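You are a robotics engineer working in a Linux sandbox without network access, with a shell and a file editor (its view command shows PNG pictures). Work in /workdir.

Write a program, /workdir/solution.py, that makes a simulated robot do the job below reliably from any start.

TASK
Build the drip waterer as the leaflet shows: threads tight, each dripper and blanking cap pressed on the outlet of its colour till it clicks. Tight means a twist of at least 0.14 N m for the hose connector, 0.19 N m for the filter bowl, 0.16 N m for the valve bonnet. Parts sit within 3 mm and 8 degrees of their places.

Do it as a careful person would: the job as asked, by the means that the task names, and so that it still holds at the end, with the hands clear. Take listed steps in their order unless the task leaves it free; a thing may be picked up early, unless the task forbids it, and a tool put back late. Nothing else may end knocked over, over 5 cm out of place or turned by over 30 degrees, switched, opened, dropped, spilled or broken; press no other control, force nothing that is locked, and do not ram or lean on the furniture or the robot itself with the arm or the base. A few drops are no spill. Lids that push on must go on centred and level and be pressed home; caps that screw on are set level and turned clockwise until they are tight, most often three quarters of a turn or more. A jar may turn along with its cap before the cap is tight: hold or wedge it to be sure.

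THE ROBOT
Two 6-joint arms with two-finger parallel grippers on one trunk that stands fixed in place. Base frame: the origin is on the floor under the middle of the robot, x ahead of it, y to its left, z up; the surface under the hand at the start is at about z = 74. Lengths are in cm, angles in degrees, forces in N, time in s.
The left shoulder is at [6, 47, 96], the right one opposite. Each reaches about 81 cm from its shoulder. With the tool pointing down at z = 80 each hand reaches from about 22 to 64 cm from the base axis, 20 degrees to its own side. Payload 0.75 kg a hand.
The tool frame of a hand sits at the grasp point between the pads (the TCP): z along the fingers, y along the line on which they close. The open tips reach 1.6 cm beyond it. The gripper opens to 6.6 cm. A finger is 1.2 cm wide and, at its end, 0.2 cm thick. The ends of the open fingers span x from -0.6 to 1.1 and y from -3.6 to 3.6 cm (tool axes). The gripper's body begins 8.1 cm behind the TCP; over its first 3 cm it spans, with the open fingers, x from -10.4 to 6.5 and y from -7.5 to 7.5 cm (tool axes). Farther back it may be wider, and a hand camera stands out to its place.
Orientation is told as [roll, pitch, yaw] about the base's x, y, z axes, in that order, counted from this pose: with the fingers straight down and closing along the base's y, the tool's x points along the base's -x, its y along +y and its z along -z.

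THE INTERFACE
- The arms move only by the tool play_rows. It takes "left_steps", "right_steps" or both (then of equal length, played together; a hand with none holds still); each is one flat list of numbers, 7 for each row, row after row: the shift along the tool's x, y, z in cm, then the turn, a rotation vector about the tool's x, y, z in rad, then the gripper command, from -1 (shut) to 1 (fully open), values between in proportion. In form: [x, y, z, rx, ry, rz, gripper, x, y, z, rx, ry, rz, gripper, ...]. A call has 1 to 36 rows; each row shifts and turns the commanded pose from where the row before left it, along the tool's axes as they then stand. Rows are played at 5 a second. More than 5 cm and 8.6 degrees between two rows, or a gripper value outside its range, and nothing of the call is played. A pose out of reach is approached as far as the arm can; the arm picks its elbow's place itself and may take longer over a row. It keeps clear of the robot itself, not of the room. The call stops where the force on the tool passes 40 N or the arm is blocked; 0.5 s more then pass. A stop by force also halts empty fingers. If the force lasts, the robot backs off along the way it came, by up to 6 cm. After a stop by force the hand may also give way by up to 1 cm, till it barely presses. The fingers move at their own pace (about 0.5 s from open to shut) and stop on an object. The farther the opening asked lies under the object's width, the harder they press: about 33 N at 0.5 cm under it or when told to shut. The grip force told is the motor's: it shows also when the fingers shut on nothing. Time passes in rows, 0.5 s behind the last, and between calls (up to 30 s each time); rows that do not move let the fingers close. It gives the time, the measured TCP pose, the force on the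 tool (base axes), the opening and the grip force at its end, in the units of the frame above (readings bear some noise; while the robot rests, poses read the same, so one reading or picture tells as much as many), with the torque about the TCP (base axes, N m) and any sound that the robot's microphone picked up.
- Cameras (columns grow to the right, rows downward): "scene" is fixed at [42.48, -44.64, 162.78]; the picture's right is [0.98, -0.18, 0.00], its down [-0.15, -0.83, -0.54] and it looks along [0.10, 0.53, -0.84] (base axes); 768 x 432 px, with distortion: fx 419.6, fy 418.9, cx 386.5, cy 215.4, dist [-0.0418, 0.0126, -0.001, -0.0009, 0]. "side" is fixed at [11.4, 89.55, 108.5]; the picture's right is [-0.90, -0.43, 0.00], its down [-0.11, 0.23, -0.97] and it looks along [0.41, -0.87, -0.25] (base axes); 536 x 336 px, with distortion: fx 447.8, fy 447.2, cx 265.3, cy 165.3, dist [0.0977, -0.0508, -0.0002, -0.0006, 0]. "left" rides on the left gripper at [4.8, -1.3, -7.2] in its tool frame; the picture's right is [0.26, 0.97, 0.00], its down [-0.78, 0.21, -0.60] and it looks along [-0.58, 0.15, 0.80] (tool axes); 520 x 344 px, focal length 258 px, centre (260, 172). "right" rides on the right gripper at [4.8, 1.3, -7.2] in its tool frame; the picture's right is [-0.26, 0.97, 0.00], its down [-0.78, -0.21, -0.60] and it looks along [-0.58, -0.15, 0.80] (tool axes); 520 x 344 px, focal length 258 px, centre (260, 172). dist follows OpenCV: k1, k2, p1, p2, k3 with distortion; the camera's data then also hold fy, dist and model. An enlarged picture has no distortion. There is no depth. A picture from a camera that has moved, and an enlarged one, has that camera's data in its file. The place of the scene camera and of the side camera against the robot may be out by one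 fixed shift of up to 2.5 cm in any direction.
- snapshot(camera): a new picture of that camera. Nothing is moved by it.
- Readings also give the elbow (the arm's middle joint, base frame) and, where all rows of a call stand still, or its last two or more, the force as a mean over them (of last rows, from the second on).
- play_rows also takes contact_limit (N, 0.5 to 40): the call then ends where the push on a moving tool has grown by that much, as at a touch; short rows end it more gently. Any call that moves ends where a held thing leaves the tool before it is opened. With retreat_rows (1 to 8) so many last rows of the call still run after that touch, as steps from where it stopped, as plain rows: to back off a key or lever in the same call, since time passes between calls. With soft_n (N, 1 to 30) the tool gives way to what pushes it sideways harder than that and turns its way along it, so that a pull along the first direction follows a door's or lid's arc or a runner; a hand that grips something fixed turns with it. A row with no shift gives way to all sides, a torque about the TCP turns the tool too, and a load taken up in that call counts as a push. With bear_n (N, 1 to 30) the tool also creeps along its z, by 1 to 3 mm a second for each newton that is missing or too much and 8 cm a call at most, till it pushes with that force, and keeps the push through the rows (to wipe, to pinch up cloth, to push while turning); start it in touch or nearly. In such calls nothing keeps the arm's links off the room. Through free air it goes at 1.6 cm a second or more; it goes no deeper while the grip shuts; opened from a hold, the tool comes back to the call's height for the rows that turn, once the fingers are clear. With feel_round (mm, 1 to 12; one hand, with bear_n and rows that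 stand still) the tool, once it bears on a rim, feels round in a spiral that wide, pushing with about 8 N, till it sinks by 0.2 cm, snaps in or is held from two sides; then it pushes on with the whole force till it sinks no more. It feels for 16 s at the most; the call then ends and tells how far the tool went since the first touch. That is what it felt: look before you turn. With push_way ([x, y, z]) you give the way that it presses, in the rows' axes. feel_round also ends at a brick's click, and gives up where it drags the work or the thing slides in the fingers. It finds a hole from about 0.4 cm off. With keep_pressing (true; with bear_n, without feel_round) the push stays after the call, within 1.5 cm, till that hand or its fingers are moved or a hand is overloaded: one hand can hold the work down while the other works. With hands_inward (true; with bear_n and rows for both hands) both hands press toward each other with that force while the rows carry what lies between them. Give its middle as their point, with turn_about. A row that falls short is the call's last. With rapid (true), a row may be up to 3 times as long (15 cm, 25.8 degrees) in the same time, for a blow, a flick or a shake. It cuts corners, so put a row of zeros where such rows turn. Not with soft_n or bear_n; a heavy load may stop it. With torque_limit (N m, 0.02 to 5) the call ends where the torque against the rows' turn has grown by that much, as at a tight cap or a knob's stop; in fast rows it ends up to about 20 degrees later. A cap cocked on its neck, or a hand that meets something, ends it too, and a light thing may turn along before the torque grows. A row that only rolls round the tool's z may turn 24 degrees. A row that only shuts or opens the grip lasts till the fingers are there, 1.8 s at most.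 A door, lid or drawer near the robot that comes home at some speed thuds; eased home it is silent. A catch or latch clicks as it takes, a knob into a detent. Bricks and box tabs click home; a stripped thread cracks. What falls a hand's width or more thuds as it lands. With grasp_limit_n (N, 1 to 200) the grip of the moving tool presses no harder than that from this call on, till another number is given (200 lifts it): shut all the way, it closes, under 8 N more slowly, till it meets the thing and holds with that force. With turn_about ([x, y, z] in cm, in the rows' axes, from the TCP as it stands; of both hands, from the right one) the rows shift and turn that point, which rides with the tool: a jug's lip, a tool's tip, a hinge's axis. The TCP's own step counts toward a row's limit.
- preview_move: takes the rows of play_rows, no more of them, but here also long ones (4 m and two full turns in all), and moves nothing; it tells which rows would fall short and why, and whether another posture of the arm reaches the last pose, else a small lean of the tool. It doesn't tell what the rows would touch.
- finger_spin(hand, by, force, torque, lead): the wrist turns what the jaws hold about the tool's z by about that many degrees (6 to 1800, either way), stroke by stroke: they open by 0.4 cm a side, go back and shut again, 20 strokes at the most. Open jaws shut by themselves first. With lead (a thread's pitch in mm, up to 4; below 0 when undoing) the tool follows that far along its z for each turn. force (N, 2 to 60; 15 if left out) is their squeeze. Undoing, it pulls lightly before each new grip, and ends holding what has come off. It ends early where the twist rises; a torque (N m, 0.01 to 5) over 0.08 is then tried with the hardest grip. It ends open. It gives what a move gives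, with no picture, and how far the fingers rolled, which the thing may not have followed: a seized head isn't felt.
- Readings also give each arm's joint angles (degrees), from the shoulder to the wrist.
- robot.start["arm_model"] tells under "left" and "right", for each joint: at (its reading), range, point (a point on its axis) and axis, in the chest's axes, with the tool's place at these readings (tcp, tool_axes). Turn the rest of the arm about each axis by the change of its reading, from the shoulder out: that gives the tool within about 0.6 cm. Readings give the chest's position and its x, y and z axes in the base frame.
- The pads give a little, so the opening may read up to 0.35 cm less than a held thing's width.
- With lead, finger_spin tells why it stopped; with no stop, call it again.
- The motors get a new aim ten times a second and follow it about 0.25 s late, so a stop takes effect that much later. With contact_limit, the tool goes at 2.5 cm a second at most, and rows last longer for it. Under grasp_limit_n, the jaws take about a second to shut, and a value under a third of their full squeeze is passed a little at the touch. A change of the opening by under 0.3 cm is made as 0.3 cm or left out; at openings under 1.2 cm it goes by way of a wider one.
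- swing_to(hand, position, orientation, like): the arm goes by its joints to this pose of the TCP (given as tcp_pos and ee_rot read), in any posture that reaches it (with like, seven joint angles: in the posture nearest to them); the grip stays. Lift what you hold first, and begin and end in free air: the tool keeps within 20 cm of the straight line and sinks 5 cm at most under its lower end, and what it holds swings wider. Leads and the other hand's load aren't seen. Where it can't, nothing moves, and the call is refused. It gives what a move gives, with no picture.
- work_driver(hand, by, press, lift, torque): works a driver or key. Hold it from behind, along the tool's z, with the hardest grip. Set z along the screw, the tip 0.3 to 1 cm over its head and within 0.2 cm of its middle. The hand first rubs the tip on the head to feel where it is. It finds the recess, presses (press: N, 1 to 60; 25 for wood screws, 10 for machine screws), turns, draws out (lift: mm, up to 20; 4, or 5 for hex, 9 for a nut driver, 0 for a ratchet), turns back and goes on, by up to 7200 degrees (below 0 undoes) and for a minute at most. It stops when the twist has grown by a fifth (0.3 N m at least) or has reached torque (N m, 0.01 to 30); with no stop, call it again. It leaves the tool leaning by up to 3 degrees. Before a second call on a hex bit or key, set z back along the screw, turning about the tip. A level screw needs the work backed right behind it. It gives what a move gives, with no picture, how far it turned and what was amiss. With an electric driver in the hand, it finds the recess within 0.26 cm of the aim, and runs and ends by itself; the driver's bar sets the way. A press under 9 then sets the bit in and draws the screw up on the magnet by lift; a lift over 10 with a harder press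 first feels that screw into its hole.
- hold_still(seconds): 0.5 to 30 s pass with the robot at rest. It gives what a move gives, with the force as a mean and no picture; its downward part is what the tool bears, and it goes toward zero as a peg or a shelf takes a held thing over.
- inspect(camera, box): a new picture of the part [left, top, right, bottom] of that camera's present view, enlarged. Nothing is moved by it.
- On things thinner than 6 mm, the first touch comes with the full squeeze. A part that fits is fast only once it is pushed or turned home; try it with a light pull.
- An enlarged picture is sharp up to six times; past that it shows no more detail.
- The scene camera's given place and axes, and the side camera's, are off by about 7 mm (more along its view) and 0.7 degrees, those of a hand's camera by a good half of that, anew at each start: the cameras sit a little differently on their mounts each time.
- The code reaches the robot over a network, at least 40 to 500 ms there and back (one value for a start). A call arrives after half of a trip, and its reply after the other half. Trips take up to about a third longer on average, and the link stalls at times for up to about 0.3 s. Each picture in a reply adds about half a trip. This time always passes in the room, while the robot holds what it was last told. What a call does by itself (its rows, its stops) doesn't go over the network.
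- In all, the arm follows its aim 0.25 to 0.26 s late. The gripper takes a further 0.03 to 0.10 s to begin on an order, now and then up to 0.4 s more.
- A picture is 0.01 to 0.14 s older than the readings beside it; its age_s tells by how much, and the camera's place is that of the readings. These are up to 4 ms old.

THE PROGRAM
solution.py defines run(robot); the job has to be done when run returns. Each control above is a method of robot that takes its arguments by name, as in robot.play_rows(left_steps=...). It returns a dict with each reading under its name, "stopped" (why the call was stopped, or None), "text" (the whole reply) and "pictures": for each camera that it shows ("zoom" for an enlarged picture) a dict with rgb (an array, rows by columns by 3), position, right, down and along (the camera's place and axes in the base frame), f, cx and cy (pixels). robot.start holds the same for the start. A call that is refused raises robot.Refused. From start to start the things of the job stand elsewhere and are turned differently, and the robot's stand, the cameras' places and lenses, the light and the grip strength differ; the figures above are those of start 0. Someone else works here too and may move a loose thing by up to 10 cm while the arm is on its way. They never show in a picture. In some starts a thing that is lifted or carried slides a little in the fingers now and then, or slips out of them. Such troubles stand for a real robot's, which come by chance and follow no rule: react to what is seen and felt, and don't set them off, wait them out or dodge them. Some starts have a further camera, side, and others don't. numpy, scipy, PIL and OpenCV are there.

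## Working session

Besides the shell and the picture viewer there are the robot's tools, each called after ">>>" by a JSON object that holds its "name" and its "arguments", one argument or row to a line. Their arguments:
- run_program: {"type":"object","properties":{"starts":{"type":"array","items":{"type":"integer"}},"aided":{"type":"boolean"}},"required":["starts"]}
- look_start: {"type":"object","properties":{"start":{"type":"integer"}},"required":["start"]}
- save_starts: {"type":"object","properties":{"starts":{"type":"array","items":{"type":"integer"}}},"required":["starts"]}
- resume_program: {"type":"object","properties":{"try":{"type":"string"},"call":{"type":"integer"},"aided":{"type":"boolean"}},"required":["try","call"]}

Start 0 reads:
time_s: 0.0
left_tcp_pos: [26.23, 12.33, 109.87]
left_ee_rot: [0.5, 0.3, -0.1]
left_force: [0.0, -0.1, 0.7]
left_ft_torque: [0.01, -0.02, 0.01]
left_grip_width: 6.61
left_gripper_force: 0.0
left_joint angles: [59.7, 9.4, 0.0, 70.6, 0.0, 100.6, 59.6]
left_elbow: [11.39, 37.69, 124.58]
right_tcp_pos: [34.22, -9.03, 101.57]
right_ee_rot: [-0.6, 0.5, 0.0]
right_force: [-0.3, 0.5, 0.2]
right_ft_torque: [0.0, 0.0, 0.03]
right_grip_width: 6.61
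right_gripper_force: 0.0
right_joint angles: [53.4, 23.9, 0.0, 65.1, 0.1, 91.8, 53.3]
right_elbow: [16.51, -32.91, 121.0]
chest position: [0.01, 0.0, 95.99]
chest axes: [[1.0, -0.0002, 0.0], [0.0002, 1.0, 0.0], [0.0, 0.0, 1.0]]
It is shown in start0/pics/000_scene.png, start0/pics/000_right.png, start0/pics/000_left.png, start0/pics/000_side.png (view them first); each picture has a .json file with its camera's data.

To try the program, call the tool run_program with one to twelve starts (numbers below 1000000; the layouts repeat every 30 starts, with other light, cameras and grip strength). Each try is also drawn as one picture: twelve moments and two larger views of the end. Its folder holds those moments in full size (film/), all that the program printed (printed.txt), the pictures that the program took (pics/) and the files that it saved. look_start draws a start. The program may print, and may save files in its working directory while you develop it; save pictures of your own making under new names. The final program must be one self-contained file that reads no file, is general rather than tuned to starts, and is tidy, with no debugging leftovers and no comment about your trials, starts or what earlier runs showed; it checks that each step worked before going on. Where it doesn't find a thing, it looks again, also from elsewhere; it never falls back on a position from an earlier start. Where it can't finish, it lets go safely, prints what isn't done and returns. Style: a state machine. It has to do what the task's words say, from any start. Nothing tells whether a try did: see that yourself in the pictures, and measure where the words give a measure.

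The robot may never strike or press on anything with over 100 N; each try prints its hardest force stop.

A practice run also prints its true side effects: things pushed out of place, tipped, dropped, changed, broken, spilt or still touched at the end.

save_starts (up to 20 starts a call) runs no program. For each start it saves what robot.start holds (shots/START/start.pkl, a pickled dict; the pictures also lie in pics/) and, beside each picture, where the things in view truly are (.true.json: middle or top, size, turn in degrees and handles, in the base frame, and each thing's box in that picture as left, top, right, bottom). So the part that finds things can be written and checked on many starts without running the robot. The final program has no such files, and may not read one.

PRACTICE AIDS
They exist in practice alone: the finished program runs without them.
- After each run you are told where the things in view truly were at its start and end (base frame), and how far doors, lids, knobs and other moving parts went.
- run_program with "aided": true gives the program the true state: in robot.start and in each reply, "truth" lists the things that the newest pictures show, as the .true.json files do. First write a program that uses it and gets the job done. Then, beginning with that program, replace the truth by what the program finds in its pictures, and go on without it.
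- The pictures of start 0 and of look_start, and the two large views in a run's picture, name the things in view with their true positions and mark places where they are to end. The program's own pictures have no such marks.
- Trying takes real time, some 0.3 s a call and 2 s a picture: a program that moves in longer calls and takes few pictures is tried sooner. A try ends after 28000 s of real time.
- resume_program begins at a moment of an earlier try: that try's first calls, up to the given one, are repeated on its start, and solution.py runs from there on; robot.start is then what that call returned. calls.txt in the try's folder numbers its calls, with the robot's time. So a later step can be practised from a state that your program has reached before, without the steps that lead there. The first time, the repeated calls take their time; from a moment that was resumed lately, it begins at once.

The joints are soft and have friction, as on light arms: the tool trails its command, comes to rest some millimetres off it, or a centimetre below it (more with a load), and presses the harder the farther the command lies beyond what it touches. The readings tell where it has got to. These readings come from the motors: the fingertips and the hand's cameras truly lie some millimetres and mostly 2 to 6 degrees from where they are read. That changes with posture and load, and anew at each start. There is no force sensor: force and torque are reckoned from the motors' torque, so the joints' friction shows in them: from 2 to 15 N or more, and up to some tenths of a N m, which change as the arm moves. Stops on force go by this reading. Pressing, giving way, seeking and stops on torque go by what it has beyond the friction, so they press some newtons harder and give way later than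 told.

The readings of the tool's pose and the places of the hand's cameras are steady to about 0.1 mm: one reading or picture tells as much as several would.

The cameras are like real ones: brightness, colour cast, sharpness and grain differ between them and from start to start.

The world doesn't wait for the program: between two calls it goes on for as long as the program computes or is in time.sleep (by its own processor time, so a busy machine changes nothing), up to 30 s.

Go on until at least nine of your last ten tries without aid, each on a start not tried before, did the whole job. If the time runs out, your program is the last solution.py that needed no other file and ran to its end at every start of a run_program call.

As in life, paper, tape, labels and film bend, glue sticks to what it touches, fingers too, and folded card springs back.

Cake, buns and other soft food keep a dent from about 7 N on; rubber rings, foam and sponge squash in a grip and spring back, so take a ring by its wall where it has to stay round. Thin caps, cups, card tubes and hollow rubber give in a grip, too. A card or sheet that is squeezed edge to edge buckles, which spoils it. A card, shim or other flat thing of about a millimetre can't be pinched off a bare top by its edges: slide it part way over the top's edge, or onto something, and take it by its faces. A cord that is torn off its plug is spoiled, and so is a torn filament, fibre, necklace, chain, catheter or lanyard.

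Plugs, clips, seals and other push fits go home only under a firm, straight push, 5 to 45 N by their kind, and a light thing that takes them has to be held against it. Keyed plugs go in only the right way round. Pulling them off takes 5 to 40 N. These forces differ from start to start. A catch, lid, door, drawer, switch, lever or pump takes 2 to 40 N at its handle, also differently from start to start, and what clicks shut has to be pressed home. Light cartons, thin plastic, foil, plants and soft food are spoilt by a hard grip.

```bash
cd /workdir; ls -laR . | head -60; nproc; free -g; python3 -V; python3 -c "import cv2, scipy, numpy; print(cv2.__version__, scipy.__version__, numpy.__version__)"
```

```text
.:
total 16
drwxr-xr-x  4 agent agent 4096 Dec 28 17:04 .
drwxr-xr-x 22 root  root  4096 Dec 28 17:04 ..
drwxr-xr-x  2 agent agent 4096 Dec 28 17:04 pics
drwxr-xr-x  3 agent agent 4096 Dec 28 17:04 start0

./pics:
total 8
drwxr-xr-x 2 agent agent 4096 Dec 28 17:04 .
drwxr-xr-x 4 agent agent 4096 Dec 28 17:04 ..

./start0:
total 12
drwxr-xr-x 3 agent agent 4096 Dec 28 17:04 .
drwxr-xr-x 4 agent agent 4096 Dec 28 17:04 ..
drwxr-xr-x 2 agent agent 4096 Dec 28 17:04 pics

./start0/pics:
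total 1304
drwxr-xr-x 2 agent agent   4096 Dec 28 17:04 .
drwxr-xr-x 3 agent agent   4096 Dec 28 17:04 ..
-rw-r--r-- 1 agent agent    193 Jan  1  1970 000_left.json
-rw-r--r-- 1 agent agent 287270 Jan  1  1970 000_left.png
-rw-r--r-- 1 agent agent    198 Jan  1  1970 000_right.json
-rw-r--r-- 1 agent agent 256027 Jan  1  1970 000_right.png
-rw-r--r-- 1 agent agent    274 Jan  1  1970 000_scene.json
-rw-r--r-- 1 agent agent 479947 Jan  1  1970 000_scene.png
-rw-r--r-- 1 agent agent    274 Jan  1  1970 000_side.json
-rw-r--r-- 1 agent agent 275387 Jan  1  1970 000_side.png
2
               total        used        free      shared  buff/cache   available
Mem:               3           0           3           0           0           3
Swap:              0           0           0
Python 3.13.15
4.12.0 1.16.1 2.3.5
```

View /workdir/start0/pics/000_scene.png

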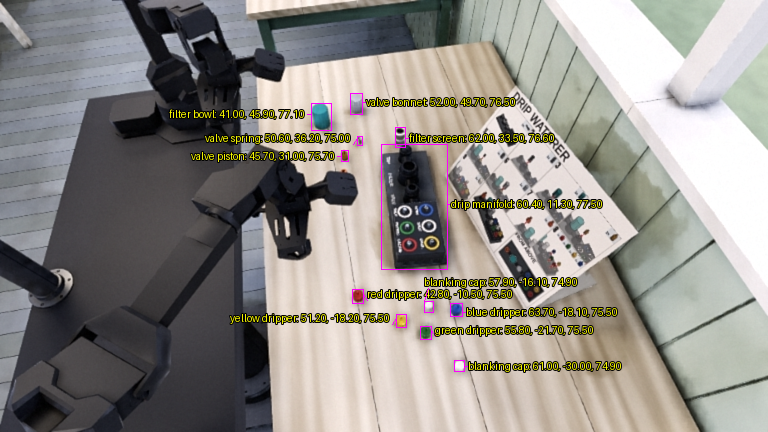

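View /workdir/start0/pics/000_right.png

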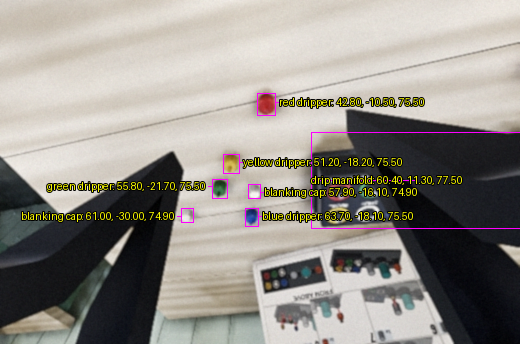

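View /workdir/start0/pics/000_left.png

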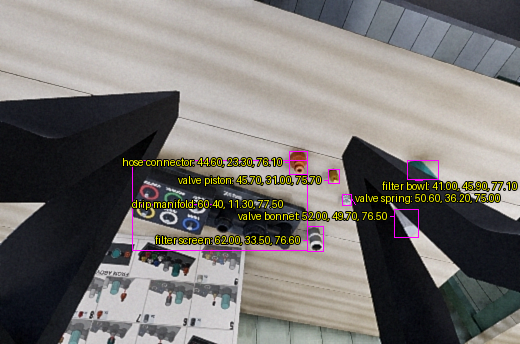

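View /workdir/start0/pics/000_side.png

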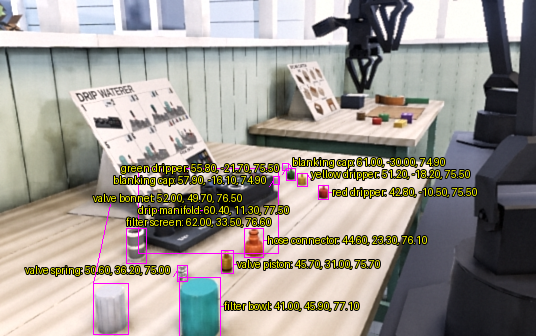

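>>> {"name": "save_starts", "arguments": {
  "starts": [0,1,2,3,4,5,6,7,8,9,10,11,12,13,14,15,16,17,18,19]
}}

```text
shots/0: start.pkl, pics/000_scene.true.json, pics/000_right.true.json, pics/000_left.true.json, pics/000_side.true.json
shots/1: start.pkl, pics/000_scene.true.json, pics/000_right.true.json, pics/000_left.true.json, pics/000_side.true.json
shots/2: start.pkl, pics/000_scene.true.json, pics/000_right.true.json, pics/000_left.true.json, pics/000_side.true.json
shots/3: start.pkl, pics/000_scene.true.json, pics/000_right.true.json, pics/000_left.true.json, pics/000_side.true.json
shots/4: start.pkl, pics/000_scene.true.json, pics/000_right.true.json, pics/000_left.true.json, pics/000_side.true.json
shots/5: start.pkl, pics/000_scene.true.json, pics/000_right.true.json, pics/000_left.true.json, pics/000_side.true.json
shots/6: start.pkl, pics/000_scene.true.json, pics/000_right.true.json, pics/000_left.true.json, pics/000_side.true.json
shots/7: start.pkl, pics/000_scene.true.json, pics/000_right.true.json, pics/000_left.true.json, pics/000_side.true.json
shots/8: start.pkl, pics/000_scene.true.json, pics/000_right.true.json, pics/000_left.true.json, pics/000_side.true.json
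shots/9: start.pkl, pics/000_scene.true.json, pics/000_right.true.json, pics/000_left.true.json, pics/000_side.true.json
shots/10: start.pkl, pics/000_scene.true.json, pics/000_right.true.json, pics/000_left.true.json, pics/000_side.true.json
shots/11: start.pkl, pics/000_scene.true.json, pics/000_right.true.json, pics/000_left.true.json, pics/000_side.true.json
shots/12: start.pkl, pics/000_scene.true.json, pics/000_right.true.json, pics/000_left.true.json, pics/000_side.true.json
shots/13: start.pkl, pics/000_scene.true.json, pics/000_right.true.json, pics/000_left.true.json, pics/000_side.true.json
shots/14: start.pkl, pics/000_scene.true.json, pics/000_right.true.json, pics/000_left.true.json, pics/000_side.true.json
shots/15: start.pkl, pics/000_scene.true.json, pics/000_right.true.json, pics/000_left.true.json, pics/000_side.true.json
shots/16: start.pkl, pics/000_scene.true.json, pics/000_right.true.json, pics/000_left.true.json, pics/000_side.true.json
shots/17: start.pkl, pics/000_scene.true.json, pics/000_right.true.json, pics/000_left.true.json, pics/000_side.true.json
shots/18: start.pkl, pics/000_scene.true.json, pics/000_right.true.json, pics/000_left.true.json, pics/000_side.true.json
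shots/19: start.pkl, pics/000_scene.true.json, pics/000_right.true.json, pics/000_left.true.json, pics/000_side.true.json
```

```bash
cd /workdir; cat start0/pics/*.json; ls -R shots | head -40
```

```text
{"position": [21.5, 10.88, 117.0], "right": [-0.2539, 0.9671, 0.0113], "down": [0.7786, 0.1975, 0.5956], "along": [0.5738, 0.1601, -0.8032], "f": 258.1, "cx": 260.0, "cy": 172.0, "age_s": 0.02}{"position": [29.41, -7.66, 109.01], "right": [0.2559, 0.9667, -0.0097], "down": [0.7801, -0.2006, 0.5926], "along": [0.5709, -0.1592, -0.8054], "f": 258.1, "cx": 260.0, "cy": 172.0, "age_s": 0.021}{"position": [42.48, -44.64, 162.78], "right": [0.9838, -0.1793, 0.0], "down": [-0.1508, -0.8275, -0.5408], "along": [0.097, 0.532, -0.8412], "f": 419.6, "cx": 386.5, "cy": 215.4, "fy": 418.9, "dist": [-0.0418, 0.0126, -0.001, -0.0009, 0], "model": "radial", "age_s": 0.094}{"position": [11.4, 89.55, 108.5], "right": [-0.9035, -0.4286, 0.0], "down": [-0.1085, 0.2288, -0.9674], "along": [0.4147, -0.874, -0.2532], "f": 447.8, "cx": 265.3, "cy": 165.3, "fy": 447.2, "dist": [0.0977, -0.0508, -0.0002, -0.0006, 0], "model": "radial", "age_s": 0.062}shots:
0
1
10
11
12
13
14
15
16
17
18
19
2
3
4
5
6
7
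8
9

shots/0:
pics
start.pkl

shots/0/pics:
000_left.json
000_left.png
000_left.true.json
000_right.json
000_right.png
000_right.true.json
000_scene.json
000_scene.png
000_scene.true.json
000_side.json
000_side.png
000_side.true.json
```

```bash
cd /workdir; cat shots/0/pics/000_scene.true.json; echo; python3 -c "
import pickle
d=pickle.load(open('shots/0/start.pkl','rb'))
for k,v in d.items():
    if k=='pictures':
        for c,p in v.items(): print(c,{a:(b.shape if hasattr(b,'shape') else b) for a,b in p.items()})
    else: print(k,repr(v))
"
```

```text
{"time_s": 0.0, "things": [{"name": "drip manifold", "centre": [60.4, 11.3, 77.5], "size": [35.0, 12.5, 7.0], "yaw": -96.0, "tilt": 0, "foot_top_z": [74.0, 81.0], "box": [381, 144, 447, 269]}, {"name": "filter screen", "centre": [62.0, 33.5, 76.6], "size": [2.8, 2.8, 5.2], "yaw": -111.0, "tilt": 0, "foot_top_z": [74.0, 79.2], "box": [395, 127, 405, 147]}, {"name": "valve piston", "centre": [45.7, 31.0, 75.7], "size": [1.8, 1.8, 3.4], "yaw": -78.0, "tilt": 0, "foot_top_z": [74.0, 77.4], "box": [341, 150, 348, 161]}, {"name": "valve spring", "centre": [50.6, 36.2, 75.0], "size": [1.5, 1.5, 2.0], "yaw": -69.0, "tilt": 0, "foot_top_z": [74.0, 76.0], "box": [357, 136, 362, 145]}, {"name": "filter bowl", "centre": [41.0, 45.9, 77.1], "size": [4.8, 4.8, 6.2], "yaw": -83.0, "tilt": 0, "foot_top_z": [74.0, 80.2], "box": [311, 103, 331, 130]}, {"name": "valve bonnet", "centre": [52.0, 49.7, 76.5], "size": [3.6, 3.6, 5.1], "yaw": -107.0, "tilt": 0, "foot_top_z": [74.0, 79.1], "box": [350, 93, 362, 114]}, {"name": "hose connector", "centre": [44.6, 23.3, 76.1], "size": [3.3, 3.3, 4.3], "yaw": -101.0, "tilt": 0, "foot_top_z": [74.0, 78.3]}, {"name": "blue dripper", "centre": [63.7, -18.1, 75.5], "size": [2.4, 2.4, 3.1], "yaw": -71.0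, "tilt": 0, "foot_top_z": [74.0, 77.1], "box": [450, 303, 462, 316]}, {"name": "yellow dripper", "centre": [51.2, -18.2, 75.5], "size": [2.4, 2.4, 3.1], "yaw": -73.0, "tilt": 0, "foot_top_z": [74.0, 77.1], "box": [396, 314, 406, 327]}, {"name": "green dripper", "centre": [55.8, -21.7, 75.5], "size": [2.4, 2.4, 3.1], "yaw": -75.0, "tilt": 0, "foot_top_z": [74.0, 77.1], "box": [420, 326, 431, 339]}, {"name": "red dripper", "centre": [42.8, -10.5, 75.5], "size": [2.4, 2.4, 3.1], "yaw": -81.0, "tilt": 0, "foot_top_z": [74.0, 77.1], "box": [352, 289, 363, 303]}, {"name": "blanking cap", "centre": [57.9, -16.1, 74.9], "size": [1.9, 1.9, 1.8], "yaw": -102.0, "tilt": 0, "foot_top_z": [74.0, 75.8], "box": [424, 301, 433, 312]}, {"name": "blanking cap", "centre": [61.0, -30.0, 74.9], "size": [1.9, 1.9, 1.8], "yaw": -56.0, "tilt": 0, "foot_top_z": [74.0, 75.8], "box": [454, 360, 464, 371]}]}
stopped None
text 'time_s: 0.0\nleft_tcp_pos: [26.23, 12.33, 109.87]\nleft_ee_rot: [0.5, 0.3, -0.1]\nleft_force: [0.0, -0.1, 0.7]\nleft_ft_torque: [0.01, -0.02, 0.01]\nleft_grip_width: 6.61\nleft_gripper_force: 0.0\nleft_joint angles: [59.7, 9.4, 0.0, 70.6, 0.0, 100.6, 59.6]\nleft_elbow: [11.39, 37.69, 124.58]\nright_tcp_pos: [34.22, -9.03, 101.57]\nright_ee_rot: [-0.6, 0.5, 0.0]\nright_force: [-0.3, 0.5, 0.2]\nright_ft_torque: [0.0, 0.0, 0.03]\nright_grip_width: 6.61\nright_gripper_force: 0.0\nright_joint angles: [53.4, 23.9, 0.0, 65.1, 0.1, 91.8, 53.3]\nright_elbow: [16.51, -32.91, 121.0]\nchest position: [0.01, 0.0, 95.99]\nchest axes: [[1.0, -0.0002, 0.0], [0.0002, 1.0, 0.0], [0.0, 0.0, 1.0]]'
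time_s 0.0
left_tcp_pos [26.23, 12.33, 109.87]
left_ee_rot [0.5, 0.3, -0.1]
left_force [0.0, -0.1, 0.7]
left_ft_torque [0.01, -0.02, 0.01]
left_grip_width 6.61
left_gripper_force 0.0
left_joint angles [59.7, 9.4, 0.0, 70.6, 0.0, 100.6, 59.6]
left_elbow [11.39, 37.69, 124.58]
right_tcp_pos [34.22, -9.03, 101.57]
right_ee_rot [-0.6, 0.5, 0.0]
right_force [-0.3, 0.5, 0.2]
right_ft_torque [0.0, 0.0, 0.03]
right_grip_width 6.61
right_gripper_force 0.0
right_joint angles [53.4, 23.9, 0.0, 65.1, 0.1, 91.8, 53.3]
right_elbow [16.51, -32.91, 121.0]
chest position [0.01, 0.0, 95.99]
chest axes [[1.0, -0.0002, 0.0], [0.0002, 1.0, 0.0], [0.0, 0.0, 1.0]]
scene {'position': (3,), 'right': (3,), 'down': (3,), 'along': (3,), 'f': 419.6, 'cx': 386.5, 'cy': 215.4, 'fy': 418.9, 'dist': (5,), 'model': 'radial', 'age_s': 0.094, 'rgb': (432, 768, 3)}
right {'position': (3,), 'right': (3,), 'down': (3,), 'along': (3,), 'f': 258.1, 'cx': 260.0, 'cy': 172.0, 'age_s': 0.021, 'rgb': (344, 520, 3)}
left {'position': (3,), 'right': (3,), 'down': (3,), 'along': (3,), 'f': 258.1, 'cx': 260.0, 'cy': 172.0, 'age_s': 0.02, 'rgb': (344, 520, 3)}
side {'position': (3,), 'right': (3,), 'down': (3,), 'along': (3,), 'f': 447.8, 'cx': 265.3, 'cy': 165.3, 'fy': 447.2, 'dist': (5,), 'model': 'radial', 'age_s': 0.062, 'rgb': (336, 536, 3)}
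arm_model {'left': {'at': [59.73, 9.43, 0.0, 70.59, 0.01, 100.58, 59.61], 'range': [[-175.0, 175.0], [-104.0, 70.0], [0.0, 0.0], [2.0, 178.0], [-175.0, 175.0], [-105.0, 126.0], [-175.0, 175.0]], 'point': [[6.0, 47.0, -4.8], [6.0, 47.0, 0.0], [6.0, 47.0, 0.0], [11.44, 37.68, 28.62], [21.37, 20.67, 32.08], [26.33, 12.16, 33.82], [26.28, 12.26, 23.34]], 'axis': [[0.0, 0.0, -1.0], [0.8636, 0.5041, 0.0], [0.0, 0.0, 0.0], [0.8636, 0.5041, 0.0], [-0.4965, 0.8506, -0.1733], [0.8636, 0.5041, -0.0002], [0.0055, -0.0089, 0.9999]], 'slides': [False, False, False, False, False, False, False], 'tcp': [26.23, 12.34, 13.84], 'tool_axes': [[-1.0, 0.0013, 0.0047], [0.0013, 1.0, 0.0089], [-0.0047, 0.0089, -1.0]]}, 'right': {'at': [53.38, 23.86, 0.0, 65.15, 0.06, 91.75, 53.3], 'range': [[-175.0, 175.0], [-104.0, 70.0], [0.0, 0.0], [2.0, 178.0], [-175.0, 175.0], [-105.0, 126.0], [-175.0, 175.0]], 'point': [[6.0, -47.0, -4.81], [6.0, -47.0, 0.0], [6.0, -47.0, 0.0], [16.49, -32.89, 25.03], [28.41, -16.84, 25.37], [34.38, -8.81, 25.55], [34.29, -8.92, 15.07]], 'axis': [[0.0, 0.0, 1.0], [-0.8026, 0.5965, 0.0], [0.0, 0.0, 0.0], [-0.8026, 0.5965, 0.0], [0.5964, 0.8025, 0.0173], [-0.8026, 0.5965, 0.001], [-0.0087, -0.01, -0.9999]], 'slides': [False, False, False, False, False, False, False], 'tcp': [34.21, -9.01, 5.58], 'tool_axes': [[-1.0, -0.0007, 0.0079], [-0.0008, 1.0, -0.01], [-0.0079, -0.01, -0.9999]]}}
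```

>>> {"name": "save_starts", "arguments": {
  "starts": [20,21,22,23,24,25,26,27,28,29]
}}

```text
shots/20: start.pkl, pics/000_scene.true.json, pics/000_right.true.json, pics/000_left.true.json, pics/000_side.true.json
shots/21: start.pkl, pics/000_scene.true.json, pics/000_right.true.json, pics/000_left.true.json, pics/000_side.true.json
shots/22: start.pkl, pics/000_scene.true.json, pics/000_right.true.json, pics/000_left.true.json, pics/000_side.true.json
shots/23: start.pkl, pics/000_scene.true.json, pics/000_right.true.json, pics/000_left.true.json, pics/000_side.true.json
shots/24: start.pkl, pics/000_scene.true.json, pics/000_right.true.json, pics/000_left.true.json, pics/000_side.true.json
shots/25: start.pkl, pics/000_scene.true.json, pics/000_right.true.json, pics/000_left.true.json, pics/000_side.true.json
shots/26: start.pkl, pics/000_scene.true.json, pics/000_right.true.json, pics/000_left.true.json, pics/000_side.true.json
shots/27: start.pkl, pics/000_scene.true.json, pics/000_right.true.json, pics/000_left.true.json, pics/000_side.true.json
shots/28: start.pkl, pics/000_scene.true.json, pics/000_right.true.json, pics/000_left.true.json, pics/000_side.true.json
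shots/29: start.pkl, pics/000_scene.true.json, pics/000_right.true.json, pics/000_left.true.json, pics/000_side.true.json
```

```bash
cd /workdir; mkdir -p tmp; cat > tmp/t1.py <<'E'
import pickle, json, numpy as np, cv2
ims=[]
for s in range(30):
    d=pickle.load(open(f'shots/{s}/start.pkl','rb'))
    th={}
    for c in ['scene','left','right','side']:
        try: t=json.load(open(f'shots/{s}/pics/000_{c}.true.json'))['things']
        except: continue
        for x in t: th[(x['name'],tuple(x['centre']))]=x
    print(s, list(d['pictures']), d['left_tcp_pos'], d['right_tcp_pos'], d['chest position'], d['pictures']['scene']['position'])
    print('   ', '; '.join(f"{k[0].replace(' dripper','')} {k[1][0]},{k[1][1]}"+(f" yaw{v['yaw']} z{v['foot_top_z']}" if 'manif' in k[0] else '')+(f" TILT{v['tilt']}" if v['tilt'] else '') for k,v in th.items()))
    im=d['pictures']['scene']['rgb'][:,:,::-1].copy()
    cv2.putText(im,str(s),(10,30),0,1,(0,0,255),2)
    ims.append(im)
for k in range(5):
    g=ims[k*6:k*6+6]
    cv2.imwrite(f'tmp/m{k}.png',np.vstack([np.hstack(g[i:i+2]) for i in (0,2,4)]))
E
python3 tmp/t1.py
```

```text
0 ['scene', 'right', 'left', 'side'] [26.23, 12.33, 109.87] [34.22, -9.03, 101.57] [0.01, 0.0, 95.99] [ 42.48 -44.64 162.78]
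    drip manifold 60.4,11.3 yaw-96.0 z[74.0, 81.0]; filter screen 62.0,33.5; valve piston 45.7,31.0; valve spring 50.6,36.2; filter bowl 41.0,45.9; valve bonnet 52.0,49.7; hose connector 44.6,23.3; blue 63.7,-18.1; yellow 51.2,-18.2; green 55.8,-21.7; red 42.8,-10.5; blanking cap 57.9,-16.1; blanking cap 61.0,-30.0
1 ['scene', 'right', 'left', 'side'] [31.64, 16.04, 107.56] [27.64, -8.77, 108.05] [-0.0, 0.02, 96.0] [ 20.06  87.15 137.66]
    drip manifold 53.2,12.4 yaw-106.0 z[74.0, 81.0]; filter screen 60.9,34.6; valve piston 70.0,36.2; valve spring 55.8,43.5; filter bowl 39.8,48.7; valve bonnet 72.2,49.7; hose connector 37.9,29.4; blue 62.4,-9.5; yellow 53.9,-9.7; green 64.0,-28.8; red 48.3,-14.6; blanking cap 52.6,-15.8; blanking cap 50.9,-22.4
2 ['scene', 'right', 'left', 'side'] [38.13, 22.91, 104.77] [34.47, -7.76, 97.0] [0.0, -0.02, 95.99] [ 13.1  -46.22 152.93]
    drip manifold 51.2,9.6 yaw-89.0 z[74.0, 81.0]; filter screen 37.4,35.7; valve piston 67.4,31.6; valve spring 54.5,41.6; filter bowl 52.9,49.8; valve bonnet 65.1,51.5; hose connector 46.9,36.9; blue 59.4,-22.1; yellow 48.2,-13.4; green 47.6,-28.2; red 41.5,-11.4; blanking cap 55.8,-17.4; blanking cap 55.2,-31.1
3 ['scene', 'right', 'left', 'side'] [30.72, 17.61, 106.72] [27.7, -8.53, 106.56] [-0.0, -0.0, 96.01] [ 10.73  80.64 146.9 ]
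    drip manifold 56.7,12.3 yaw-96.0 z[74.0, 81.0]; filter screen 40.2,42.4; valve piston 68.0,37.3; valve spring 48.8,44.8; filter bowl 44.8,51.8; valve bonnet 67.0,54.0; hose connector 40.5,31.0; blue 54.8,-9.5; yellow 58.9,-19.8; green 45.6,-24.3; red 41.9,-9.9; blanking cap 51.9,-18.1; blanking cap 62.7,-29.8
4 ['scene', 'right', 'left', 'side'] [31.94, 15.4, 104.03] [32.5, -14.0, 102.0] [0.0, -0.02, 95.99] [ 27.77  82.03 149.79]
    drip manifold 59.9,9.1 yaw-74.0 z[74.0, 81.0]; filter screen 62.4,46.7; valve piston 56.1,38.1; valve spring 46.0,38.5; filter bowl 41.8,47.8; valve bonnet 55.8,53.3; hose connector 56.4,32.2; blue 50.7,-19.0; yellow 41.2,-16.7; green 49.7,-29.5; red 45.6,-11.6; blanking cap 50.6,-14.4; blanking cap 67.0,-28.0
5 ['scene', 'right', 'left', 'side'] [35.59, 22.07, 104.14] [35.12, -4.21, 96.94] [-0.01, -0.0, 95.99] [ -5.19  86.26 140.48]
    drip manifold 55.1,17.4 yaw-101.0 z[74.0, 81.0]; filter screen 48.9,54.0; valve piston 55.4,45.4; valve spring 55.8,39.5; filter bowl 52.1,63.6; valve bonnet 60.9,60.9; hose connector 45.2,46.5; blue 64.7,-4.8; yellow 38.6,0.7; green 62.4,-23.6; red 36.7,-6.0; blanking cap 49.8,-3.7; blanking cap 55.6,-20.7
6 ['scene', 'right', 'left', 'side'] [35.67, 21.91, 106.84] [27.64, -8.68, 107.1] [-0.01, 0.01, 96.0] [ -4.25 -53.49 186.16]
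    drip manifold 54.8,10.4 yaw-86.0 z[74.0, 81.0]; filter screen 46.6,32.1; valve piston 59.2,34.4; valve spring 53.7,37.3; filter bowl 42.7,45.9; valve bonnet 62.6,43.1; hose connector 40.8,24.7; blue 58.6,-26.0; yellow 41.6,-14.1; green 50.6,-33.0; red 53.2,-17.7; blanking cap 60.1,-12.1; blanking cap 60.7,-18.7
7 ['scene', 'right', 'left', 'side'] [36.88, 19.72, 100.76] [27.6, -8.92, 107.77] [0.0, 0.0, 96.01] [ 23.43  86.17 134.28]
    drip manifold 59.4,11.0 yaw-85.0 z[74.0, 81.0]; filter screen 47.9,38.2; valve piston 69.2,33.4; valve spring 62.6,41.4; filter bowl 38.8,49.5; valve bonnet 46.2,53.9; hose connector 57.8,32.7; blue 71.7,-16.4; yellow 41.4,-8.7; green 61.8,-26.9; red 62.3,-20.0; blanking cap 49.5,-14.1; blanking cap 52.7,-23.4
8 ['scene', 'right', 'left', 'side'] [35.41, 22.25, 101.54] [27.35, -9.56, 106.2] [-0.01, -0.0, 95.99] [ 34.37 -75.33 185.03]
    drip manifold 56.4,9.0 yaw-88.0 z[74.0, 81.0]; filter screen 63.2,46.2; valve piston 54.9,35.6; valve spring 45.7,37.4; filter bowl 37.8,50.1; valve bonnet 54.7,53.9; hose connector 43.4,30.5; blue 44.1,-21.9; yellow 39.2,-4.8; green 52.0,-28.1; red 61.9,-24.9; blanking cap 62.3,-14.7; blanking cap 57.4,-25.6
9 ['scene', 'right', 'left', 'side'] [26.15, 12.64, 107.13] [32.66, -13.7, 104.35] [0.01, 0.0, 95.99] [ 33.63 -51.97 159.71]
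    drip manifold 51.3,7.6 yaw-111.0 z[74.0, 81.0]; filter screen 48.9,31.0; valve piston 58.5,29.2; valve spring 54.8,34.6; filter bowl 53.1,50.0; valve bonnet 66.2,42.4; hose connector 63.5,31.5; blue 62.1,-23.6; yellow 40.0,-14.9; green 52.2,-17.4; red 42.1,-20.8; blanking cap 59.7,-19.5; blanking cap 57.6,-35.7
10 ['scene', 'right', 'left', 'side'] [38.6, 16.01, 97.07] [27.27, -9.88, 106.68] [-0.01, -0.0, 96.0] [ 14.82  19.7  179.19]
    drip manifold 57.0,9.7 yaw-102.0 z[74.0, 81.0]; filter screen 51.1,41.0; valve piston 55.4,35.1; valve spring 49.9,30.8; filter bowl 42.5,54.3; valve bonnet 56.1,54.7; hose connector 44.3,32.7; blue 62.6,-12.8; yellow 45.6,-11.9; green 44.4,-24.3; red 50.4,-22.0; blanking cap 55.3,-16.2; blanking cap 54.8,-35.7
11 ['scene', 'right', 'left', 'side'] [30.14, 18.65, 108.78] [34.3, -8.31, 96.97] [-0.0, 0.01, 95.99] [ 17.3   77.52 150.99]
    drip manifold 58.0,6.8 yaw-65.0 z[74.0, 81.0]; filter screen 63.2,32.9; valve piston 56.2,29.9; valve spring 51.3,44.9; filter bowl 47.0,51.4; valve bonnet 56.5,53.6; hose connector 39.5,33.1; blue 66.1,-25.1; yellow 47.1,-16.2; green 61.0,-19.2; red 59.0,-26.0; blanking cap 51.9,-16.3; blanking cap 54.1,-27.5
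12 ['scene', 'right', 'left', 'side'] [35.28, 22.49, 101.35] [34.51, -7.78, 102.86] [-0.01, 0.01, 95.99] [ 83.83 -53.93 146.4 ]
    drip manifold 52.3,8.5 yaw-80.0 z[74.0, 81.0]; filter screen 44.2,40.4; valve piston 60.8,38.7; valve spring 54.7,41.7; filter bowl 47.0,50.1; valve bonnet 64.5,49.2; hose connector 56.8,33.1; blue 58.5,-21.9; yellow 37.5,-11.5; green 44.1,-22.2; red 53.6,-21.0; blanking cap 58.5,-13.0; blanking cap 68.7,-28.6
13 ['scene', 'right', 'left', 'side'] [37.48, 29.29, 107.68] [35.24, -2.54, 96.93] [0.0, -0.01, 95.98] [  9.95  77.84 142.36]
    drip manifold 54.6,17.1 yaw-85.0 z[74.0, 81.0]; filter screen 51.0,52.5; valve piston 67.2,43.9; valve spring 63.2,44.7; filter bowl 43.4,53.4; valve bonnet 64.2,52.2; hose connector 53.2,43.1; blue 59.3,-16.0; yellow 39.2,0.3; green 40.3,-12.0; red 46.3,-4.0; blanking cap 53.7,-4.1; blanking cap 53.3,-23.1
14 ['scene', 'right', 'left', 'side'] [35.6, 22.01, 106.81] [39.91, -12.52, 97.02] [-0.02, 0.01, 96.0] [ 58.34  19.19 178.91]
    drip manifold 60.2,9.1 yaw-88.0 z[74.0, 81.0]; filter screen 45.5,42.8; valve piston 54.5,32.9; valve spring 50.9,43.1; filter bowl 47.5,51.5; valve bonnet 63.8,41.8; hose connector 39.8,32.7; blue 63.4,-21.4; yellow 40.5,-4.6; green 50.2,-17.5; red 52.3,-26.7; blanking cap 45.8,-10.8; blanking cap 52.1,-21.9
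15 ['scene', 'right', 'left', 'side'] [41.78, 27.49, 104.52] [34.37, -8.62, 100.85] [0.0, -0.02, 96.02] [ 55.32  85.12 140.34]
    drip manifold 51.7,8.0 yaw-70.0 z[74.0, 81.0]; filter screen 53.2,32.0; valve piston 59.1,37.7; valve spring 63.2,41.0; filter bowl 41.8,49.7; valve bonnet 66.4,47.7; hose connector 49.3,37.4; blue 61.9,-16.9; yellow 52.0,-18.5; green 52.6,-29.7; red 57.6,-27.3; blanking cap 56.6,-15.1; blanking cap 48.0,-22.5
16 ['scene', 'right', 'left', 'side'] [31.28, 16.58, 105.63] [28.56, -5.09, 105.76] [-0.01, -0.02, 96.0] [ 27.92 -57.02 143.41]
    drip manifold 52.5,12.0 yaw-92.0 z[74.0, 81.0]; filter screen 39.2,32.2; valve piston 65.4,34.6; valve spring 56.2,43.8; filter bowl 43.4,38.3; valve bonnet 47.7,50.5; hose connector 57.1,36.7; blue 50.5,-10.4; yellow 37.5,-7.3; green 40.1,-18.2; red 59.4,-10.7; blanking cap 56.8,-18.1; blanking cap 59.9,-24.8
17 ['scene', 'right', 'left', 'side'] [30.87, 17.35, 107.3] [33.66, -10.92, 104.08] [-0.01, 0.0, 95.99] [ 31.28 -73.26 178.01]
    drip manifold 56.7,9.6 yaw-98.0 z[74.0, 81.0]; filter screen 41.5,40.7; valve piston 63.8,38.2; valve spring 53.3,39.7; filter bowl 41.6,52.0; valve bonnet 49.8,50.8; hose connector 41.0,25.7; blue 62.9,-12.8; yellow 52.0,-17.6; green 60.2,-24.9; red 39.1,-11.5; blanking cap 46.3,-16.0; blanking cap 69.3,-18.1
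18 ['scene', 'right', 'left', 'side'] [39.71, 34.99, 100.09] [34.75, -6.57, 96.91] [-0.02, 0.0, 96.0] [ 40.9  -54.97 141.88]
    drip manifold 60.8,17.0 yaw-66.0 z[74.0, 81.0]; filter screen 56.8,57.4; valve piston 57.8,38.8; valve spring 49.3,44.3; filter bowl 38.5,61.6; valve bonnet 67.7,57.4; hose connector 54.9,44.1; blue 63.5,-10.0; yellow 38.1,4.8; green 40.7,-9.4; red 51.3,-14.5; blanking cap 56.1,-5.4; blanking cap 55.1,-22.7
19 ['scene', 'right', 'left', 'side'] [35.7, 21.84, 106.83] [34.3, -8.77, 99.67] [0.01, -0.01, 95.98] [ 21.35  23.08 179.11]
    drip manifold 51.7,12.9 yaw-79.0 z[74.0, 81.0]; filter screen 37.3,38.6; valve piston 69.4,32.3; valve spring 49.7,34.1; filter bowl 52.2,52.1; valve bonnet 68.6,40.1; hose connector 45.0,35.2; blue 45.9,-16.7; yellow 40.6,-13.2; green 59.2,-21.8; red 49.1,-27.8; blanking cap 60.7,-9.7; blanking cap 54.8,-35.3
20 ['scene', 'right', 'left', 'side'] [30.64, 17.75, 108.62] [33.75, -10.76, 104.0] [-0.01, -0.01, 96.01] [ 45.81 -67.92 140.11]
    drip manifold 58.4,6.4 yaw-100.0 z[74.0, 81.0]; filter screen 50.5,34.8; valve piston 59.0,29.1; valve spring 61.4,41.6; filter bowl 42.1,39.7; valve bonnet 63.8,46.7; hose connector 42.2,29.6; blue 65.7,-22.8; yellow 37.4,-12.1; green 41.3,-18.0; red 60.7,-25.9; blanking cap 59.8,-15.9; blanking cap 71.2,-27.9
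21 ['scene', 'right', 'left', 'side'] [37.13, 19.31, 100.28] [27.69, -8.74, 107.94] [0.0, 0.0, 96.0] [ 39.36  16.17 182.73]
    drip manifold 58.1,10.0 yaw-96.0 z[74.0, 81.0]; filter screen 57.0,41.5; valve piston 67.6,34.0; valve spring 59.5,30.8; filter bowl 54.4,49.4; valve bonnet 76.9,52.4; hose connector 44.2,32.2; blue 49.6,-18.3; yellow 57.2,-16.1; green 48.3,-24.9; red 64.4,-23.5; blanking cap 61.6,-17.3; blanking cap 57.7,-23.0
22 ['scene', 'right', 'left', 'side'] [30.9, 17.44, 108.74] [32.69, -13.65, 104.86] [0.01, 0.01, 95.99] [ 15.64  21.32 174.66]
    drip manifold 53.4,6.4 yaw-111.0 z[74.0, 81.0]; filter screen 46.7,30.6; valve piston 59.8,30.7; valve spring 59.6,40.8; filter bowl 39.5,39.8; valve bonnet 59.5,49.1; hose connector 39.4,33.6; blue 66.2,-25.7; yellow 48.7,-15.3; green 50.3,-31.5; red 53.4,-21.5; blanking cap 62.2,-17.2; blanking cap 61.5,-29.4
23 ['scene', 'right', 'left', 'side'] [44.6, 27.9, 99.68] [34.77, -6.38, 96.94] [-0.01, 0.0, 95.99] [ 53.64 -64.22 139.71]
    drip manifold 59.6,10.1 yaw-105.0 z[74.0, 81.0]; filter screen 49.9,39.2; valve piston 56.9,37.9; valve spring 58.8,45.4; filter bowl 64.2,43.4; valve bonnet 54.7,54.4; hose connector 42.1,35.9; blue 45.3,-11.2; yellow 37.2,-8.8; green 60.5,-23.6; red 62.4,-16.6; blanking cap 64.4,-12.0; blanking cap 56.3,-30.2
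24 ['scene', 'right', 'left', 'side'] [36.9, 24.9, 107.94] [33.84, -10.42, 102.05] [0.01, -0.01, 95.98] [ 86.46  62.4  152.04]
    drip manifold 54.7,12.6 yaw-115.0 z[74.0, 81.0]; filter screen 44.4,35.8; valve piston 63.3,34.5; valve spring 68.4,34.2; filter bowl 63.9,42.4; valve bonnet 54.3,48.4; hose connector 56.5,35.6; blue 54.9,-19.7; yellow 37.3,-8.5; green 47.6,-18.0; red 61.2,-10.7; blanking cap 66.5,-9.5; blanking cap 56.6,-31.7
25 ['scene', 'right', 'left', 'side'] [31.78, 15.68, 105.33] [34.83, -6.36, 101.76] [-0.01, 0.03, 96.0] [ 22.7  -37.93 167.78]
    drip manifold 49.9,13.1 yaw-106.0 z[74.0, 81.0]; filter screen 47.3,39.6; valve piston 63.0,38.2; valve spring 55.0,40.2; filter bowl 39.1,41.6; valve bonnet 52.1,49.0; hose connector 55.2,35.4; blue 45.1,-12.9; yellow 39.5,-15.7; green 47.6,-29.9; red 53.7,-25.9; blanking cap 59.2,-14.2; blanking cap 66.9,-21.6
26 ['scene', 'right', 'left', 'side'] [40.74, 36.52, 102.15] [35.11, -4.04, 96.92] [-0.0, -0.01, 96.0] [ 77.88 -32.54 157.99]
    drip manifold 49.4,15.0 yaw-86.0 z[74.0, 81.0]; filter screen 55.1,40.6; valve piston 63.3,40.8; valve spring 53.4,50.9; filter bowl 40.2,54.9; valve bonnet 68.5,54.6; hose connector 36.2,27.8; blue 64.0,-14.6; yellow 36.4,-4.5; green 39.8,-14.6; red 48.7,-12.0; blanking cap 56.8,-11.9; blanking cap 51.5,-20.6
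27 ['scene', 'right', 'left', 'side'] [34.77, 23.33, 101.86] [34.86, -6.19, 96.95] [-0.02, -0.01, 96.0] [ 39.6   89.52 146.95]
    drip manifold 54.0,17.4 yaw-65.0 z[74.0, 81.0]; filter screen 47.0,40.7; valve piston 70.4,29.4; valve spring 54.4,50.2; filter bowl 45.0,48.4; valve bonnet 70.5,59.0; hose connector 62.1,41.5; blue 66.8,-17.8; yellow 46.5,-5.1; green 44.6,-21.4; red 58.6,-12.7; blanking cap 57.9,-7.6; blanking cap 54.6,-27.2
28 ['scene', 'right', 'left', 'side'] [30.43, 18.18, 108.24] [32.56, -14.01, 105.62] [0.0, 0.01, 96.01] [ 28.92 -47.37 163.56]
    drip manifold 48.8,7.1 yaw-100.0 z[74.0, 81.0]; filter screen 51.5,38.8; valve piston 56.5,29.1; valve spring 61.3,34.8; filter bowl 64.1,41.4; valve bonnet 54.7,48.7; hose connector 44.6,30.5; blue 63.8,-16.7; yellow 63.1,-9.6; green 51.7,-28.2; red 52.8,-22.4; blanking cap 53.9,-14.4; blanking cap 59.1,-34.3
29 ['scene', 'right', 'left', 'side'] [30.81, 17.62, 108.09] [34.63, -7.27, 96.99] [0.02, 0.03, 96.0] [ 35.92 -50.85 159.32]
    drip manifold 50.1,13.5 yaw-94.0 z[74.0, 81.0]; filter screen 45.6,44.2; valve piston 61.8,38.0; valve spring 70.3,38.3; filter bowl 42.3,51.9; valve bonnet 72.9,44.6; hose connector 56.1,36.2; blue 64.6,-18.4; yellow 43.2,-10.6; green 52.9,-29.8; red 48.7,-22.6; blanking cap 59.8,-17.8; blanking cap 70.0,-19.0
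```

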